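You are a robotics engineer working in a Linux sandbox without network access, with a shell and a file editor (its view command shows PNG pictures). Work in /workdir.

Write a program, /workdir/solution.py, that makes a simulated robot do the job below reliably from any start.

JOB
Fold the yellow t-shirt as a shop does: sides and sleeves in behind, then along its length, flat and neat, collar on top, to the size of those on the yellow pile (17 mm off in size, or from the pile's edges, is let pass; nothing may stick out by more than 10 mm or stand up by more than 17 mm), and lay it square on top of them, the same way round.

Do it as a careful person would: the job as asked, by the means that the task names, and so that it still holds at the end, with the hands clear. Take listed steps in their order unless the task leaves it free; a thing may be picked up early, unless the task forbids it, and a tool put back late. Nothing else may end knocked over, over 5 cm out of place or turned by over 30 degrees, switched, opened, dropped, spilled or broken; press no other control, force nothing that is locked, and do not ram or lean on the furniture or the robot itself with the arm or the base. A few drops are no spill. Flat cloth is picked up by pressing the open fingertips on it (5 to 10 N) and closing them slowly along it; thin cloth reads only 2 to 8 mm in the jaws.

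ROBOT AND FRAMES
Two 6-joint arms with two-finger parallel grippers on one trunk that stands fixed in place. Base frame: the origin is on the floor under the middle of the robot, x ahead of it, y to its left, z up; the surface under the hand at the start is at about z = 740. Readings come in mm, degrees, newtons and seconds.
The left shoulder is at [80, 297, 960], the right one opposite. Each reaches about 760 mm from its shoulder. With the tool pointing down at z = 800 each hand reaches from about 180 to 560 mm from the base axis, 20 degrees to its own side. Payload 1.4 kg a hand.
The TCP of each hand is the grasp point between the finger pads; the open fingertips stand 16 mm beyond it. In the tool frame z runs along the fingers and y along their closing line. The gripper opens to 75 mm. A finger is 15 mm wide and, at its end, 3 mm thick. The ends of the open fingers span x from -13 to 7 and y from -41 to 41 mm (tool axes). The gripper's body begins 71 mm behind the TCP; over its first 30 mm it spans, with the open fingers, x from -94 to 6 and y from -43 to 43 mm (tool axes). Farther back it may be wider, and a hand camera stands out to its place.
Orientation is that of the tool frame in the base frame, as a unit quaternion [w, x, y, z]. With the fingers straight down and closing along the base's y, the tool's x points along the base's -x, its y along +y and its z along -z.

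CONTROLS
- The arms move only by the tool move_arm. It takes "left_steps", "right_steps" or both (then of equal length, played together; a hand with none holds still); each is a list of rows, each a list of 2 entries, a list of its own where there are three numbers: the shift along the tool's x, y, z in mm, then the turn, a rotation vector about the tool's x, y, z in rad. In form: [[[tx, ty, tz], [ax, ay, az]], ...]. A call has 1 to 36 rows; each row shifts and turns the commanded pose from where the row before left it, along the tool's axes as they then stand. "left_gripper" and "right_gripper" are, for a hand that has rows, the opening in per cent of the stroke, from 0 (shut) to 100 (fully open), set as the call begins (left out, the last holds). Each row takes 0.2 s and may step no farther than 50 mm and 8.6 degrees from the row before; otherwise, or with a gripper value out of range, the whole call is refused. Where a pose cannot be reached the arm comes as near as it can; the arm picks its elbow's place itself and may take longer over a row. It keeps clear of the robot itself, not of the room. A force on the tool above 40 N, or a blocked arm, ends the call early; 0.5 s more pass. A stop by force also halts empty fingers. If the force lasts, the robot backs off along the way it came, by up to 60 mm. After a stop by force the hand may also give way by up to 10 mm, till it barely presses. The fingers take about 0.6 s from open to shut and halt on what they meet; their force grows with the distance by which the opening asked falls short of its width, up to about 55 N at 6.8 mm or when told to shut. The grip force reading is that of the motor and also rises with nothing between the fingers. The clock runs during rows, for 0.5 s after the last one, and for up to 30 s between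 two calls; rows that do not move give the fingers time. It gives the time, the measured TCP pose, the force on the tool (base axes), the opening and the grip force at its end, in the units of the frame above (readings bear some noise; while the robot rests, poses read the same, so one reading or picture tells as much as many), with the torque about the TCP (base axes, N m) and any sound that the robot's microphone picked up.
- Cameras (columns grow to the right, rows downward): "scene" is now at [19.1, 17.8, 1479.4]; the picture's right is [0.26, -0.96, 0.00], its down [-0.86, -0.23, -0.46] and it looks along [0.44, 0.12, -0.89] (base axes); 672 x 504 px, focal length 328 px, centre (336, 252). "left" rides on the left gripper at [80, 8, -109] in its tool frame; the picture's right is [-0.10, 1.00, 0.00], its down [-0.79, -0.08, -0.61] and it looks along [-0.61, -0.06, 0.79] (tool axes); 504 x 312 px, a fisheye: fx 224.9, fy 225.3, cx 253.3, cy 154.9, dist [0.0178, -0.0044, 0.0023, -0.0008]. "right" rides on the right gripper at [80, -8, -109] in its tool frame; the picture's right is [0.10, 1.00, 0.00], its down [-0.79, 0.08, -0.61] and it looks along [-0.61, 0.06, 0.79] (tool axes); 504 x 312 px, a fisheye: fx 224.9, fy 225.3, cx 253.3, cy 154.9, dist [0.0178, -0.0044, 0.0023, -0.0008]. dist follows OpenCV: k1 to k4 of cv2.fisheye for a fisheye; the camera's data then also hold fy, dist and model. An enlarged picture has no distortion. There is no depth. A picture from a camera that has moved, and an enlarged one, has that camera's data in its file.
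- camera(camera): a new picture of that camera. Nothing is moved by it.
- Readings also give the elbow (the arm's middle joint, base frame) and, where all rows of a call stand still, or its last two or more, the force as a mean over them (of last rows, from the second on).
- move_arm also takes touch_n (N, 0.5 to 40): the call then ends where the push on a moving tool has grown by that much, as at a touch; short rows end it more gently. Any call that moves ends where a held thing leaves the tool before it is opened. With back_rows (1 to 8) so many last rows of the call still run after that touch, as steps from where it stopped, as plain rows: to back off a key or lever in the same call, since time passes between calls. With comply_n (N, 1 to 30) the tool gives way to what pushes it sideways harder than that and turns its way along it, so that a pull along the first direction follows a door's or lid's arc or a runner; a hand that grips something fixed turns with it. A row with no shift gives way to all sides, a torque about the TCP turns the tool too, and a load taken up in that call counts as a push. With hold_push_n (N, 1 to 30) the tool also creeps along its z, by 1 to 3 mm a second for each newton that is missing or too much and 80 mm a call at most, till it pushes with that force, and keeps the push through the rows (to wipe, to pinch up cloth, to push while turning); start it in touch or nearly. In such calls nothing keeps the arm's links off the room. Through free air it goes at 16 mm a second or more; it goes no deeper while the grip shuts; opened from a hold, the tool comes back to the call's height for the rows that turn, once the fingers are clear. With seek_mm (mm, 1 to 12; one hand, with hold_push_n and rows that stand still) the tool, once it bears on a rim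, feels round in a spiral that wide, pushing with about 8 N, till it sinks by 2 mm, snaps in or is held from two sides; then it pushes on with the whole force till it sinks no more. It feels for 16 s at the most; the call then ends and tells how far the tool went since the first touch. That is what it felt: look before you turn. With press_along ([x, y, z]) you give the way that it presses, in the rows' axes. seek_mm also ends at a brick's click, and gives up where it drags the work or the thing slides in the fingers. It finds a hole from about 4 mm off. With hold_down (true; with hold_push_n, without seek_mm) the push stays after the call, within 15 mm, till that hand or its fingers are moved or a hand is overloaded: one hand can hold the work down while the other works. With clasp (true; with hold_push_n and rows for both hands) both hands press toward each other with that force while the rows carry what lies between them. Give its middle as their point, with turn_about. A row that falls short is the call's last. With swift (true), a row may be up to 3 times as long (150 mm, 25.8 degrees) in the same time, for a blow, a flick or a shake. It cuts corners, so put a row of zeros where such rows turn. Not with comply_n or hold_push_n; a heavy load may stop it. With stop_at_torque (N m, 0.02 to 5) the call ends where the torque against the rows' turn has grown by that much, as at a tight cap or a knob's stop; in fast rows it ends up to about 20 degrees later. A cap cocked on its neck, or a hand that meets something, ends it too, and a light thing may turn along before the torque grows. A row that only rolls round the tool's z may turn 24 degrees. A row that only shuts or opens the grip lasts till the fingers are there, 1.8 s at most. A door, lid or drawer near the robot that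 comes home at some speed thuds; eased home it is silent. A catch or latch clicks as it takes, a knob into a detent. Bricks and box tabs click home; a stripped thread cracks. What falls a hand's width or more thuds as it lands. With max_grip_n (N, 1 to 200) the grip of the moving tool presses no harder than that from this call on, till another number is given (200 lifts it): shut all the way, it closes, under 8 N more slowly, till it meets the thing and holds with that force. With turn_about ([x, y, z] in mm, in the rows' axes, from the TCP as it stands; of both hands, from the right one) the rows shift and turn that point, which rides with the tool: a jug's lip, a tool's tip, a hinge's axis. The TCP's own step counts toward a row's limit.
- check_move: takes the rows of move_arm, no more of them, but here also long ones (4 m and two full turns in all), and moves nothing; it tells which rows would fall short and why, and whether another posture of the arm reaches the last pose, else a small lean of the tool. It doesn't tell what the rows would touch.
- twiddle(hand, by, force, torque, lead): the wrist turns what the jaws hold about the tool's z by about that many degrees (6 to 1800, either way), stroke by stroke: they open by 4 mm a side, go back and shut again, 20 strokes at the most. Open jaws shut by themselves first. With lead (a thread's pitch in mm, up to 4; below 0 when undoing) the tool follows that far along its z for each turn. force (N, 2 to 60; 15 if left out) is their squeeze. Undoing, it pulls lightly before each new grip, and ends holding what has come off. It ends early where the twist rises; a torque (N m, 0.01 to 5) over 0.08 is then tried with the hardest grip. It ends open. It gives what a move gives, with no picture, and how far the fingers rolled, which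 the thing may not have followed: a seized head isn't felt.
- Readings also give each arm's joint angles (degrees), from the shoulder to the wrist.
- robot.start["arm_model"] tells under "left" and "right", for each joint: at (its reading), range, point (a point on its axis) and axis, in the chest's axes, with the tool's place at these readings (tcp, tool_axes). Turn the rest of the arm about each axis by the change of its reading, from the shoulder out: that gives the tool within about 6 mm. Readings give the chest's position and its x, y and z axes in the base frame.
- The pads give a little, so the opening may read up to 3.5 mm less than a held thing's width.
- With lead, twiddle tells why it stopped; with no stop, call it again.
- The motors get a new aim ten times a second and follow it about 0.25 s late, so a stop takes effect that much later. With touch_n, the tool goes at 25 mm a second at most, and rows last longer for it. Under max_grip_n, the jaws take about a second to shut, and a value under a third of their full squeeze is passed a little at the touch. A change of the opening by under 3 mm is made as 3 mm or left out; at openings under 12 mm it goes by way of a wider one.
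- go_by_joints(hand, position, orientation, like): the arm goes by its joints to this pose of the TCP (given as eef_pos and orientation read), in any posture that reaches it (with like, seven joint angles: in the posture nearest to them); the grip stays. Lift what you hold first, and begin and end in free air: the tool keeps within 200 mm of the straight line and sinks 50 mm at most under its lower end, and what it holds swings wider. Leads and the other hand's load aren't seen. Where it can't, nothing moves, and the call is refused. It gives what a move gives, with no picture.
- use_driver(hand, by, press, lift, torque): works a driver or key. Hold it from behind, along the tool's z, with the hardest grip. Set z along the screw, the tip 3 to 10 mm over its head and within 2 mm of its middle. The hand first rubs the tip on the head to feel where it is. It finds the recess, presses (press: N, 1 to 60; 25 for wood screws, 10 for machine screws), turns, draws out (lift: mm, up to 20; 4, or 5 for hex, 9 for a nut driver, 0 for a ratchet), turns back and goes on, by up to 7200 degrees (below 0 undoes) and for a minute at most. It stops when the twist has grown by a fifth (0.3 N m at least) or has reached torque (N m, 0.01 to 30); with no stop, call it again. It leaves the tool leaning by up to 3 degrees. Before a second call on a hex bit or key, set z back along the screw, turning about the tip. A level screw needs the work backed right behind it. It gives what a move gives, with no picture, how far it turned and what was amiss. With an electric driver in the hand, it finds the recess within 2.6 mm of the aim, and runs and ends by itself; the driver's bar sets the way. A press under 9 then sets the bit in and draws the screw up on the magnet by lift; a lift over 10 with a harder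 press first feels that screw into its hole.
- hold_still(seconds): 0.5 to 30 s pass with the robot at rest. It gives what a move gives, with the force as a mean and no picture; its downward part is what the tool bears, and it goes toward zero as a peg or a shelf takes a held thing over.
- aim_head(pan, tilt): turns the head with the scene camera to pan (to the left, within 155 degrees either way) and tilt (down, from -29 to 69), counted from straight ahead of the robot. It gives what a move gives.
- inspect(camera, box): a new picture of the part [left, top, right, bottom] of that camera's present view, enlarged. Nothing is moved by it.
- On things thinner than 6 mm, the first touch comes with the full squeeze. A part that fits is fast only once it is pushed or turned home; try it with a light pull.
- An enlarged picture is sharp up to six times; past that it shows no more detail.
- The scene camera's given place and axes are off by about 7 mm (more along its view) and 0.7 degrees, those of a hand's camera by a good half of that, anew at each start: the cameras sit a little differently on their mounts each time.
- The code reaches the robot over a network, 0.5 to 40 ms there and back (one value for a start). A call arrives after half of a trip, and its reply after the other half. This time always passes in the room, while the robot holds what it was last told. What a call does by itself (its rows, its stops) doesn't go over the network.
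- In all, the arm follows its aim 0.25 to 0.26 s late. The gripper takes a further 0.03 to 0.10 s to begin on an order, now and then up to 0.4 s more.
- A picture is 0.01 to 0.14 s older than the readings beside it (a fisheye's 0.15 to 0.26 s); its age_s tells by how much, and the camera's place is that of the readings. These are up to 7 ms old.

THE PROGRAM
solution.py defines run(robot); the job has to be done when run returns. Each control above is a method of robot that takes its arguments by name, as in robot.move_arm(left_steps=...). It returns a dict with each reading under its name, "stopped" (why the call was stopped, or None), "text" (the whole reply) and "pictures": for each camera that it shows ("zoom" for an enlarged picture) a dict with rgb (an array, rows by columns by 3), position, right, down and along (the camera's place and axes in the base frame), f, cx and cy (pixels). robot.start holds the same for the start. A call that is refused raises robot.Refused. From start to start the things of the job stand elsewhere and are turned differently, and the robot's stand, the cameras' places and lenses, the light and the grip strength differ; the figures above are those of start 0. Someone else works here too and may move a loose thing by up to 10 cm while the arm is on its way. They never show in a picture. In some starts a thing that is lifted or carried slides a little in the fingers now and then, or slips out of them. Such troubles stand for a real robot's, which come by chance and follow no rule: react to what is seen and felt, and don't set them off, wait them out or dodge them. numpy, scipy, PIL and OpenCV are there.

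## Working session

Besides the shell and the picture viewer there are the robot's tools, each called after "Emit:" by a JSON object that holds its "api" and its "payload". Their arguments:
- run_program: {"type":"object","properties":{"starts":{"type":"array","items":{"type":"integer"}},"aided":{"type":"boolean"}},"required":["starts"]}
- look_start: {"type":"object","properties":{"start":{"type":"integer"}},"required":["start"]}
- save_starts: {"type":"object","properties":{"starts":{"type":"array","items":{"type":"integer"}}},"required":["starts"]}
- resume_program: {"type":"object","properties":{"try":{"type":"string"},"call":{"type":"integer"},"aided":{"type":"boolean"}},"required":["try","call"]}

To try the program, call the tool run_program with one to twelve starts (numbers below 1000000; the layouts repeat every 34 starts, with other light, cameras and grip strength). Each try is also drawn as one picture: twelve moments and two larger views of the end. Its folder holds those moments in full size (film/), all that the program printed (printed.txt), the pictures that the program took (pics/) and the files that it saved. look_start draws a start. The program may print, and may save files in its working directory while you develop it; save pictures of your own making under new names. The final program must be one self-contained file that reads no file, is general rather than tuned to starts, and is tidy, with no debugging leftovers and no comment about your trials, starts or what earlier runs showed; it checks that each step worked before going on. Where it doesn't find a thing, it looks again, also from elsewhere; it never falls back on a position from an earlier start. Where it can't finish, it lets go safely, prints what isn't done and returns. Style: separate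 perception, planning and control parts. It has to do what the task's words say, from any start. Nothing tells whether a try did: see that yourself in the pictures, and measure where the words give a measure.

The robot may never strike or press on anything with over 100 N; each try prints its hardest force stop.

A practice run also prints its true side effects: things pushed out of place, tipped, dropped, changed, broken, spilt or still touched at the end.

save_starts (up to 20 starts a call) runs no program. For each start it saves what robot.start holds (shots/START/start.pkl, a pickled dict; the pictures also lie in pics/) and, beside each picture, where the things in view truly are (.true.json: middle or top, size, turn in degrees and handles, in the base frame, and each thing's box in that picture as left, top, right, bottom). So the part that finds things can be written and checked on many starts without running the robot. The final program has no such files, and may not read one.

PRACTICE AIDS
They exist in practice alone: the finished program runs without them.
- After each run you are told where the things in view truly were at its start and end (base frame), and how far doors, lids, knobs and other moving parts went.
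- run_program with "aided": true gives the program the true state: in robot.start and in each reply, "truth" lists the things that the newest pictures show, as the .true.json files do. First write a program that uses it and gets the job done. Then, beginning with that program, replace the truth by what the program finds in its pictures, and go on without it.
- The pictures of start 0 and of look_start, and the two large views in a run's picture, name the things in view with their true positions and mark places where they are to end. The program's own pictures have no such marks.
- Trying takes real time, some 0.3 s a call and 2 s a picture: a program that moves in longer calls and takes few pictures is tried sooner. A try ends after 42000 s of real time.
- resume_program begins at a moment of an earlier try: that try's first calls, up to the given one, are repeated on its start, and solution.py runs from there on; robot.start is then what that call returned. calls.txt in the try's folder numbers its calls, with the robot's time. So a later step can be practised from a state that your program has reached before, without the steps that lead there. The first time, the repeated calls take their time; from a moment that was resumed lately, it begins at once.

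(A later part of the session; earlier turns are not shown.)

```bash
cd /workdir/dev; ls; cat job9.py
```

```text
base.py
coll.pkl
ctl.py
ctl0.py
ctl1.py
dbg.py
fake.py
fit1.py
fit2.py
fit3.py
fit4.py
fit5.py
fit6.py
fit7.py
fit8.py
fit9.py
head.py
job0.py
job1.py
job2.py
job3.py
job4.py
job5.py
job6.py
job7.py
job8.py
job9.py
kin.py
kin0.py
kin1.py
kin2.py
mk.sh
p10.py
p11.py
p12.py
p13.py
p14.py
p15.py
p16.py
p17.py
p2.py
p3.py
p4.py
p5.py
p6.py
p7.py
p8.py
p9.py
p9a.py
per.py
per2.py
per3.py
probe1.py
reach.py
stereo.py
t1.py
t10.py
t11.py
t12.py
t13.py
t14.py
t15.py
t16.py
t17.py
t18.py
t19.py
t2.py
t20.py
t21.py
t22.py
t23.py
t24.py
t25.py
t26.py
t27.py
t28.py
t3.py
t30.py
t31.py
t32.py
t33.py
t34.py
t35.py
t36.py
t37.py
t4.py
t5.py
t6.py
t7.py
t8.py
t9.py
tops.py
viz.py
zs.py

PARK = {"left": Goal(np.array([150.0, 540, 1000]), 70, 10, slack=1), "right": Goal(np.array([90.0, -540, 1000]), -82, 10, slack=1)}
SIDE = {"left": 1, "right": -1}
def above(xy, z=0.0): return np.r_[xy, TABLE_Z + z]
def wrap(degrees): return (degrees + 180) % 360 - 180
def between(a, b, shift, turn, length=432):
    mid = a.at(length / 2, 0) + shift * (b.at(length / 2, 0) - a.at(length / 2, 0))
    return centred(mid, a.angle + turn * (b.angle - a.angle), length)
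def half_outline(hem, shoulder):
    """face down, with the flap on the +v side folded in"""
    return np.vstack([[(0, hem), (418, shoulder)], OUTLINE[OUTLINE[:, 1] < 80][:-1], [(0, -164.5)]])
def trailing_angle(start, end, angle, length=240.0):
    """The way that a thing lies after its front was towed in a straight line."""
    way = bearing(end - start); off = np.radians(wrap(angle - way))
    return angle + np.degrees(2 * np.arctan(np.tan(off / 2) * np.exp(-np.linalg.norm(end - start) / length)) - off)

def turning_frames(start, end, pile, count=6, diagonal=-42.0):
    """The shirt's places while it is turned: it is shifted mostly along the held diagonal, and keeps off the pile."""
    angles = np.linspace(start.angle, end.angle, count + 1)
    ease = [np.outer(direction(a), direction(a)) + 0.12 * np.eye(2) for a in (angles[1:] + angles[:-1]) / 2 + diagonal]
    middles = np.tile(start.at(216, 0), (count + 1, 1))
    first, rim = 0, along_outline(pile, 10)
    while first < count:
        pull = np.linalg.solve(sum(ease[first:]), end.at(216, 0) - middles[first])
        middles[first + 1] = middles[first] + ease[first] @ pull
        first += 1
        for _ in range(20 * (first < count)):
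            if cKDTree(rim).query(centred(middles[first], angles[first], 432).at(*along_outline(OUTLINE, 10).T))[0].min() > 30: break
            middles[first, 1] += 6
    return [centred(middle, angle, 432) for middle, angle in zip(middles, angles)]
def arc_frame(start, end, share):
    """The frame that far along the one steady curve which leads from start to end."""
    turn = np.radians(wrap(end.angle - start.angle)); chord = end.origin - start.origin
    scale = share * np.sinc(share * turn / 2 / np.pi) / np.sinc(turn / 2 / np.pi)
    return Frame(start.origin + scale * np.linalg.norm(chord) * direction(bearing(chord) + np.degrees(turn) * (share - 1) / 2), start.angle + share * np.degrees(turn))
def pull_point(start, end, v, middle=112.0):
    """Where along the line v the folded shirt has to be pulled to follow that curve."""
    turn = wrap(end.angle - start.angle); chord = end.at(middle, 0) - start.at(middle, 0)
    way = direction(bearing(chord) - start.angle - turn / 2); lever = 80 ** 2 * np.radians(turn) / np.linalg.norm(chord)
    return float(np.clip(middle + lever * way[1] + (v + lever * way[0]) * way[0] / way[1], 45, 160))

class Job:
    def __init__(self, robot):
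        self.robot, self.m = robot, Motion(robot)
        robot.aim_head(pan=-10, tilt=60)
        self.scene = None
    def zoom(self, poly, z=750):
        px = self.scene.project(np.c_[poly, np.full(len(poly), z)])
        mid, half = (px.max(0) + px.min(0)) / 2, ((px.max(0) - px.min(0)) / 2 / (4, 3)).max() * np.array([4, 3])
        half = np.minimum(half, (336, 252)); mid = np.clip(mid, half, (672, 504) - half)
        r = self.robot.inspect(camera="scene", box=[int(x) for x in np.r_[mid - half, mid + half]])
        for t in r.get("truth", []):
            if "own_corners" in t: note(f"  TRUTH top {t['top_z']} own {t['own_corners']} neck {t.get('neck')} corners {t['corners']}".replace(".0", ""))
            elif "folded" in t["name"]: note(f"  SLAB {t['centre']} {t['yaw'] + 90} tilt {t['tilt']}".replace(".0", ""))
        return Camera(r["pictures"]["zoom"])
    def look(self, poly=None, z=CLOTH_Z):
        self.m.travel(PARK)
        if poly is None:
            self.scene = Camera(self.robot.camera(camera="scene")["pictures"]["scene"])
        self.view = View([self.scene] if poly is None else [self.zoom(poly)], z)
        return self.view
    def calibrate(self, hands, field, z=CLOTH_Z):
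        for h in hands:
            cam = Camera(self.robot.camera(camera=h)["pictures"][h]); a = self.m.arms[h]
            a.learn_fingers(cam); a.learn_place(cam, self.view.grid, field, z)
    def cost(self, hand, goals):
        q, total = None, 0.0
        for goal in goals:
            q, miss = self.m.chains[hand].solve(goal, q); total += miss
        return total
    def best(self, hand, ways):
        costs = [self.cost(hand, way) for way in ways]; note(f"  costs {hand} {np.round(costs).astype(int)}")
        return ways[int(np.argmin(costs))]
    def press(self, goals, harder=0, load=7.0, learn=True):
        m = self.m; todo = goals
        for depth in (2, 7, 12, 17):
            m.glide([{h: g.but(-UP * depth) for h, g in todo.items()}], step=9.5)
            todo = {h: g for h, g in todo.items() if m.arms[h].force[2] < 5 and m.arms[h].tip[2] - g.tip[2] + depth < 5}
            if not todo: break
        m.bear({h: load + harder for h in goals})
        weak = {h: load + harder for h in goals if m.arms[h].force[2] < 0.8 * load}
        if weak: note(f"  weak {list(weak)}"); m.bear(weak)
        state(m, f"press {depth}", goals)
        for h, g in goals.items():
            arm = m.arms[h]
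            if learn and abs(arm.tip[2] - g.tip[2]) < 14:
                arm.learn_touch(max(g.tip[2] + 1, TABLE_Z + (arm.opening / 2 + 3) * abs(np.sin(np.radians(g.tilt)))), 2.5)
    def peek(self, h): self.robot.inspect(camera=h, box=[172, 110, 332, 230])
    def pinch(self, goals, field, opening=40, z=CLOTH_Z, deeper=None, show=()):
        m = self.m
        if field is not None:
            m.travel({h: g.but(UP * 70) for h, g in goals.items()}, opening)
            self.calibrate(goals, field, z)
        todo = dict(goals)
        for attempt in range(3):
            m.glide([{h: g.but(UP * 26) for h, g in todo.items()}], step=15, opening=opening + 8 * attempt)
            self.press(todo, 2 * attempt)
            for h in show:
                if h in todo: self.peek(h)
            m.grip(todo, 0, max_grip_n=40)
            for h in show:
                if h in todo: self.peek(h)
            note("  landed " + str({h: ((m.arms[h].tip - goals[h].tip).round(1), m.arms[h].opening, m.arms[h].force[2]) for h in todo}))
            todo = {h: g.but(deeper[h] if deeper else 0) for h, g in todo.items() if not 0.8 < m.arms[h].opening < 12}
            if not todo: return True
            note("  MISSED " + str(list(todo)))
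            if attempt == 2: return False
            m.grip(todo, 26)
            m.glide([{h: g.but(UP * 48) for h, g in todo.items()}], step=20)
    def release(self, ways, opening=40):
        m = self.m
        state(m, "laid", ways)
        m.grip(ways, opening)
        m.glide([{h: m.arms[h].goal.but(w, slack=0.5) for h, w in ways.items()}], step=20)
    def turn(self, shape, F1, field, pile, lift):
        m = self.m; F0 = shape.frame
        frames = turning_frames(F0, F1, pile); note(f"  middles {[F.at(216, 0).round().tolist() for F in frames]}")
        def way(heading, uv, lean):
            return [Goal(above(F.at(*uv), lift if i else 2), heading + F.angle - F0.angle, lean, slack=0.6 if i else 0) for i, F in enumerate(frames)]
        chosen = {}
        for h, holds, lean in (("left", [(30, 135)], 5), ("right", [(362, -165), (325, -205), (280, -185), (230, -135)], 20)):
            for hold in holds:
                uv = F0.local(shape.at(*hold))
                chosen[h] = self.best(h, [way(x, uv, lean)[::3] for x in range(-60, 141, 20)])
                if self.cost(h, chosen[h]) < 25: break
            note(f"  hold {h} {hold} heading {chosen[h][0].heading}")
        self.pinch({h: w[0] for h, w in chosen.items()}, field)
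        ways = {h: way(w[0].heading, F0.local(m.arms[h].tip[:2]), w[0].lean) for h, w in chosen.items()}
        m.glide([{h: w[0].but(UP * lift) for h, w in ways.items()}] + [{h: w[i] for h, w in ways.items()} for i in range(1, len(frames))], step=25)
        self.release({h: UP * 55 for h in ways})
    def flip(self, shape, G, hem, shoulder, field, path, taut=16):
        m = self.m; F = shape.frame
        spots = {"left": (26, -hem), "right": (394, -shoulder)}
        g = {h: Goal(above(shape.at(*spots[h]), 2), F.angle + 180, 12) for h in HANDS}
        self.pinch(g, field)
        span = np.linalg.norm((m.arms["left"].tip - m.arms["right"].tip)[:2]) + taut
        end = {"left": np.array([26, hem * 0.96]), "right": np.array([26 + span, shoulder * 0.97])}
        def line(back, z, slack=1.0, G=G):
            return {h: Goal(above(G.at(end[h][0], end[h][1] - back), z), G.angle + 180, 12, slack=slack) for h in HANDS}
        first = {h: g[h].but(np.r_[F.v * 20, 60], slack=.5) for h in HANDS}
        start, top = Frame(F.at(0, -2 * hem + 40), F.angle), Frame(G.at(0, -path[0][0]), G.angle)
        rise = [line(0, z, G=between(start, top, shift, turn)) for shift, turn, z in ((0.15, 0.1, 190), (0.5, 0.5, 310))]
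        m.glide([first] + rise + [line(*path[0])], step=35)
        state(m, "top")
        m.glide([line(*p) for p in path[1:]] + [line(0, 14, .5)], step=25)
        self.release({h: np.r_[G.v * 12, 55] for h in g})
    def fold_over(self, shape, mask, widths, field, high, opening=42, inside=28):
        m = self.m; F = shape.frame
        u, v = side_edge(self.view, mask, F, 1, (10, 400)); far = line_fit(u, v); note(f"  far edge {v[::43]}")
        line = [F.at(u, np.polyval(far, u) - w) for u, w in zip((0, 400), widths)]
        L = Frame(line[0], bearing(line[1] - line[0]))
        rim = {"left": (16, -164.5), "right": (322, -251)}
        held = {h: L.local(shape.at(*rim[h]) + F.v * inside) for h in HANDS}
        g = {h: Goal(above(L.at(held[h][0], held[h][1] - opening / 2), 2), F.angle + 180, 8) for h in HANDS}
        self.pinch(g, field, opening)
        note(f"  held {held} got { {h: L.local(m.arms[h].tip[:2]) for h in g} }")
        view = View([self.zoom(rect(F, -60, 500, 300))]); keep("p", view, F)
        mask = view.blob(rect(F, 0, 400, 70)); moved = {h: 0.0 for h in HANDS}
        if mask is not None:
            u2, v2 = side_edge(view, mask & self.free, F, 1, (10, 400)); change = v2 - np.interp(u2, u, v); fine = np.abs(change) < 40
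            note(f"  far edge moved {change[::43]}")
            if fine.sum() > 200: moved = {h: np.clip(np.polyval(line_fit(u2[fine], change[fine]), held[h][0]), -28, 5) for h in HANDS}
        ends = {"left": 24, "right": high}
        def arc(share):
            goals = {}
            for h in HANDS:
                r = max(-held[h][1], 35); a = share * (np.pi - np.arcsin((ends[h] - 18) / r))
                z = ends[h] if share == 1 else max(8 + 10 * share + (0.8 + 0.2 * share ** 3) * r * np.sin(a), ends[h] + 5 if share > 0.5 else 0)
                v = -r * np.cos(a) - 3 * share + moved[h] - (opening / 2 + moved[h]) * (1 - share) ** 3
                goals[h] = replace(g[h], tip=above(L.at(held[h][0], v), z), slack=.4)
            return goals
        m.glide([arc(s) for s in (0.14, 0.32, 0.52, 0.72, 0.88, 1)], step=22)
        state(m, "laid")
        m._call({h: [[[0, 0, 0], [0, 0, 0]]] for h in HANDS}, None, left_gripper=66, right_gripper=90)
        m.glide([{h: m.arms[h].goal.but(np.r_[F.v * 12, 50], slack=0.5) for h in HANDS}], step=20)
    def fold_length(self, S, end, corners, mask, field, high, length, inside=40, tilt=3, target=(220, -50)):
        m = self.m; opening = inside + 12
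        ring = S.local(self.view.contour(mask)); model = np.c_[ring, outward_normals(ring, 5)][ring[:, 0] < 105][::2]
        lean = {"left": 35, "right": 23}
        g = {h: Goal(above(S.at(corners[h][0] - inside + opening / 2, corners[h][1]), 3), wrap(S.angle + 90 * SIDE[h]), lean[h], tilt * SIDE[h], slack=0.02, floor=TABLE_Z + 36 * (h == "right")) for h in HANDS}
        deeper = {h: np.r_[-S.u * 5 + S.v * SIDE[h] * 4, 0] for h in HANDS}
        self.pinch(g, field, opening, 746, deeper=deeper, show=HANDS)
        note(f"  corners {corners} got { {h: S.local(m.arms[h].tip[:2]) for h in g} }")
        spot = {h: corners[h][0] - inside for h in g}; held = np.mean(list(spot.values()))
        def pair(F, u, z, spread=4, slack=0.3, lean=0):
            return {h: replace(g[h], tip=above(F.at(u + spot[h] - held, corners[h][1] - SIDE[h] * spread), z), slack=slack, tilt=lean * SIDE[h], heading=g[h].heading + F.angle - S.angle) for h in HANDS}
        lifted = S.at(held + 34, 0); route = [pair(S, held + 24, 30, 1, lean=tilt), pair(S, held + 34, 150, lean=tilt)]
        for share in (0.33, 0.67, 1):
            at = lifted + share * (np.array(target) - lifted); F = Frame(at, trailing_angle(lifted, at, S.angle))
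            route.append(pair(F, 0, 150 + 35 * share, lean=tilt))
        m.glide(route, step=22)
        state(m, "towed")
        guess = Frame(F.at(95 - held, 0), F.angle)
        view = View([self.zoom(rect(guess, -90, 260, 190))], 746)
        mask = view.blob(rect(guess, 0, 90, 70)); H = guess
        if mask is not None:
            H, share = follow_edges(view, mask & self.free, model, guess)
            note(f"  hem guess {guess.origin} {guess.angle:.1f} found {guess.local(H.origin)} {H.angle - guess.angle:.1f} share {share:.2f} hands {H.local(at)}")
            keep("t", view, guess, [H.at(*model[:, :2].T)[i:i + 1] for i in range(0, len(model), 2)], u=(-90, 300), v=(-160, 160))
            if share < 0.35: H = guess
        fold = end - length; r = held - fold
        last = np.sqrt(r ** 2 - (high - 25) ** 2)
        m.glide([pair(H, H.local(at)[0] - 12, 184), pair(H, fold + 40, 178), pair(H, fold - 40, 165), pair(H, fold - 0.62 * r, max(125, high + 30)), pair(H, fold - 0.9 * last, max(80, high + 12)), pair(H, fold - last, high)], step=22)
        self.release({h: np.r_[-H.u * 10 - H.v * SIDE[h] * 12, 45] for h in g}, 68)
        return Frame(H.at(fold, 0), wrap(H.angle + 180))
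    def side_pinch(self, K, at, edge, field, tilt=14, scoop=14, opening=54, outside=11, lean=8):
        m = self.m; h = "right"; half = opening / 2 * np.cos(np.radians(tilt)); arm = m.arms[h]
        g = Goal(above(K.at(at, edge - outside + half), (opening / 2 + 3) * np.sin(np.radians(tilt))), K.angle, lean, tilt, floor=TABLE_Z + 36)
        m.travel({h: g.but(UP * 80)}, opening)
        self.calibrate([h], field, 754)
        m.glide([{h: g.but(UP * 36)}], step=15)
        self.press({h: g}, learn=False)
        arm.goal = replace(g, tip=arm.tip); self.peek(h)
        m.glide([{h: arm.goal.but(np.r_[K.v * scoop, 0.7 * (TABLE_Z + 2 - g.tip[2])])}], step=scoop / 4, opening=0, rest=3, forces={h: -UP * 7})
        state(m, "shut", [h]); self.peek(h)
        got = K.local(arm.tip[:2]); note(f"  got {got} edge {edge} at {at}")
        return got
    def drag(self, K, length, edges, Q, mask, field, top, tilt, mark):
        m = self.m; h = "right"; arm = m.arms[h]
        ring = K.local(self.view.contour(mask)); model = np.c_[ring, outward_normals(ring, 5)][ring[:, 1] > 35][::2]
        T = centred(Q.at(110, 0), Q.angle, length)
        at = pull_point(K, T, -60); edge = float(np.interp(at, *edges["right"]))
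        got = self.side_pinch(K, at, edge, field)
        u, v = got[0], edge + 43
        def goal(F, z, tilt): return {h: Goal(above(F.at(u, v), z), F.angle, 14, tilt, slack=0.25, floor=TABLE_Z + 36)}
        def check(tag, guess, z=810):
            camera = self.zoom(rect(T, -50, 280, 190), 800); P, score = mark.find(camera, guess, z)
            note(f"  PRINT {tag} {T.local(P.at(length / 2, 0)) - (length / 2, 0)} {P.angle - T.angle:.1f} score {score:.2f} grip in it {P.local(arm.tip[:2])}")
            keep(tag, View([camera]), Q, [rect(Q, -6, 223)], z=800, u=(-60, 280), v=(-150, 220))
            return P, score
        span = np.linalg.norm(T.at(u, v) - K.at(u, v)); note(f"  drag at {at:.0f} got {u:.0f} span {span:.0f} turn {T.angle - K.angle:.0f}")
        def place(left, end=T): return arc_frame(K, end, 1 - left / span)
        def height(left): return min(top, 30 + 1.0 * (span - left), np.interp(left, (0, 12, 26, 45), (60, 76, 96, top)))
        def route(a, b): return [goal(place(left), height(left), np.interp(left, (20, 60), (tilt, 25))) for left in np.linspace(a, b, int((a - b) / 21) + 2)]
        m.glide([{h: arm.goal.but(UP * 26, tilt=20)}] + route(span - 5, 190), step=30); state(m, "over", [h])
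        guess = place(190 - 35); view = View([self.zoom(rect(guess, -70, 300, 230))], 750)
        found = view.blob(rect(guess, 20, 200, 60))
        if found is not None:
            H, share = follow_edges(view, found, model, guess, 30, 12)
            note(f"  TRAIL {guess.local(H.at(112, 0)) - (112, 0)} {H.angle - guess.angle:.1f} share {share:.2f}")
            keep("a", view, guess, [H.at(*model[:, :2].T)[i:i + 1] for i in range(0, len(model), 2)], z=750, u=(-60, 280), v=(-220, 150))
        m.glide(route(190, 45)[1:], step=30); state(m, "high", [h])
        check("b", place(35), 822)
        m.glide([goal(place(left), height(left), tilt) for left in (26, 12)], step=25); state(m, "near", [h])
        P, score = check("c", place(12), 813)
        if score < 0.55: P = place(12)
        miss = T.local(P.at(length / 2, 0)) - (length / 2, 0)
        shift = -T.u * np.clip(miss[0], -12, 12) * 0.7 - T.v * np.clip(miss[1], 0, 35)
        m.glide([{h: replace(arm.goal, tip=above(arm.goal.tip[:2] + shift, 58))}], step=12); state(m, "laid", [h])
        check("d", T)
        m.grip([h], 30)
        m.glide([{h: arm.goal.but(np.r_[-T.v * out, up])} for out, up in ((10, 25), (48, 80))], step=18)
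        return T
    def survey(self, P, z, name):
        m = self.m; arm = m.arms["right"]; shots = []
        for dv in (45, -45):
            m.travel({"right": Goal(above(P.at(95, dv), z + 125), P.angle, -8, slack=0.6)}, 75)
            camera = Camera(self.robot.camera(camera="right")["pictures"]["right"])
            px = arm.true_camera(camera).project(np.c_[along_outline(rect(P, -25, 255, 125), 20), np.full(len(along_outline(rect(P, -25, 255, 125), 20)), TABLE_Z + z)])
            box = [int(x) for x in np.r_[np.maximum(px.min(0), 0), np.minimum(px.max(0), (504, 312))]]
            try: r = self.robot.inspect(camera="right", box=box)
            except self.robot.Refused as e: note(f"  survey refused {e}"); continue
            c = arm.true_camera(Camera(r["pictures"]["zoom"])); shots.append(dict(c.__dict__))
        pickle.dump((P.origin, P.angle, z, shots), open(f"survey_{name}.pkl", "wb"))
```

```bash
cd /workdir/dev; cat p17.py; cat mk.sh; cat dbg.py; cat /tmp/fk.sh; cat head.py
```

```text
def run(robot):
    J = Job(robot); m = J.m
    view = J.look(); F, share = find_flat_shirt(view)
    Q, share = find_pile(view, F.at(*OUTLINE.T)); note(f"START {F.origin} {F.angle:.1f} pile {Q.at(108, 0)} {Q.angle:.1f}")
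    J.free = view.grid.fill(rect(Q, -20, 235, 112)) == 0
    def shape_of(F, outline, name):
        view = J.look(rect(F, -60, 500, 300)); mask = view.blob(rect(F, 0, 400)) & J.free
        s = Shape(view.contour(mask), F, outline)
        note(f"{name}: shift {F.local(s.frame.origin)} {s.frame.angle - F.angle:.1f} share {s.share:.2f} strain {s.strain:.1f}")
        keep(name, view, s.frame, [s.at(*along_outline(outline, 10).T)])
        return s, mask, view.grid.distance(mask)
    def measure(F, length, z, name):
        view = J.look(rect(F, -60, length + 60, 200), z); mask = view.blob(rect(F, 0, length - 30)) & J.free
        S = square_up(view, mask, F, length)
        (ul, vl), (ur, vr) = side_edge(view, mask, S, 1, (10, length - 35)), side_edge(view, mask, S, -1, (10, length - 35))
        ev, eu = end_edge(view, mask, S, 1, (-85, 85)); end = np.percentile(eu, 95); k = len(vl) // 9
        note(f"{name}: at {S.origin} {S.angle:.1f} shift {F.local(S.origin)} {S.angle - F.angle:.1f} left {vl[::k]} right {vr[::k]} end {end:.0f} {eu[::17]}")
        keep(name, view, S, [rect(S, 0, length)], z=z, u=(-40, length + 30), v=(-150, 150))
        return S, end, {"left": (ul, vl), "right": (ur, vr), "end": (ev, eu)}, mask, view.grid.distance(mask)
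    path = [(360, 380), (300, 335), (215, 215), (45, 38)]
    lift, high3 = [10, 6][VAR % 2], 55
    top, tilt = [100, 112][VAR // 2 % 2], [40, 28][VAR // 6 % 2]
    note(f"VARIANT lift {lift} top {top} tilt {tilt}")
    s, mask, field = shape_of(F, OUTLINE, "0")
    T = centred((np.clip(F.at(216, 0)[0], 470, 490), 165), -84, 432)
    J.turn(s, T, field, rect(Q, -6, 223), lift)
    s, mask, field = shape_of(T, OUTLINE, "1")
    hem, shoulder = 96, 99
    F = centred((530, 70), -135, 432)
    J.flip(s, Frame(F.at(0, -27), F.angle), hem, shoulder, field, path)
    s, mask, field = shape_of(F, half_outline(hem, shoulder), "2")
    J.fold_over(s, mask, (179, 183), field, 50)
    S, end, edges, mask, field = measure(s.frame, 430, 746, "3")
    S = Frame(S.origin, wrap(S.angle))
    corners = {}
    for h, name in (("left", "right"), ("right", "left")):
        v = np.median(edges[name][1][-35:-5]) + 17 * SIDE[h]; corners[h] = (float(np.interp(v, *edges["end"])), float(v))
    K = J.fold_length(S, end, corners, mask, field, high3, 238)
    K, end, edges, mask, field = measure(K, 225, 754, "5")
    mark = Print(J.view.cameras[-1], K, 768)
    Q, share = find_pile(View([J.zoom(rect(Q, -120, 350, 220))]), rect(K, 0, 225, 100)); note(f"PILE {Q.at(108, 0)} {Q.angle:.1f} share {share:.2f}")
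    length = end
    J.survey(K, 20, "5")
    T = J.drag(K, length, edges, Q, mask, field, top, tilt, mark)
    view = J.look(rect(Q, -100, 330, 200), 790)
    P, score = mark.find(view.cameras[-1], T, 810)
    note(f"  PRINT end {T.local(P.at(length / 2, 0)) - (length / 2, 0)} {P.angle - T.angle:.1f} score {score:.2f}")
    keep("6", view, Q, [rect(Q, -6, 223)], z=795, u=(-60, 280), v=(-150, 150))
    J.survey(T, 62, "6"); m.travel(PARK)
    state(m, "end")
#!/bin/sh
cd /workdir/dev; cat head.py per.py kin.py ctl.py dbg.py "$@" > ../solution.py; python3 -m py_compile ../solution.py

import os, time, pickle, json
_T0 = time.time()
START = int(os.getcwd().split("start")[-1].split("_")[0]) if "start" in os.path.basename(os.getcwd()) else 0
VAR = START // 34
np.set_printoptions(precision=1, suppress=True, linewidth=170)
def note(text):
    with open("log.txt", "a") as f: f.write(text + "\n")
def state(m, tag, hands=("left", "right")):
    s = f"[{tag}] t={m.reply['t']:.1f} real={time.time()-_T0:.0f} gap={m.clearance({}):.0f}"
    for h in hands:
        a = m.arms[h]; g = a.chain.goal(a.q, a.goal.heading)
        s += f"\n    {h[0]} tip={a.tip.round(1)} e={(a.tip-a.goal.tip).round(1)} h/l/t={g.heading:.0f}/{g.lean:.0f}/{g.tilt:.0f} F={a.force} o={a.opening}"
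    note(s)
def keep(name, view, frame, polys=(), z=745, u=(-60, 500), v=(-280, 280)):
    U, V = np.meshgrid(np.arange(u[1], u[0], -1.0), np.arange(v[1], v[0], -1.0), indexing="ij")
    px = view.cameras[-1].project(np.dstack([frame.at(U, V), np.full(U.shape, z)])).astype(np.float32)
    im = cv2.remap(view.cameras[-1].rgb, px[..., 0], px[..., 1], cv2.INTER_LINEAR)
    for poly in polys:
        l = frame.local(poly)
        for a, b in zip(l, np.roll(l, -1, 0)):
            for p in np.linspace(a, b, max(2, int(np.linalg.norm(a - b) / 6))): cv2.circle(im, (int(round(v[1] - p[1])), int(round(u[1] - p[0]))), 1, (0, 0, 255), -1)
    cv2.imwrite(f"top_{name}.png", im[..., ::-1])
def rect(frame, u0, u1, half=94.5): return frame.at(np.array([u0, u0, u1, u1], float), np.array([half, -half, -half, half]))
#!/bin/sh
cd /workdir/dev
for s in "$@"; do echo "== $s"; python3 fake.py $s 2>&1 | tail -3; grep -E "hard|middles|drag at|heading |travel|SHORT| push |^[0-9]:|roll|pair|path|hold" /tmp/fake_start$s/log.txt | sed -E 's/^([0-9]:).*/\1/' | cut -c1-200; done
import copy
from dataclasses import astuple, dataclass, replace

import cv2
import numpy as np
from scipy import ndimage
from scipy.optimize import least_squares
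from scipy.spatial import cKDTree
from scipy.spatial.transform import Rotation as Rot
```

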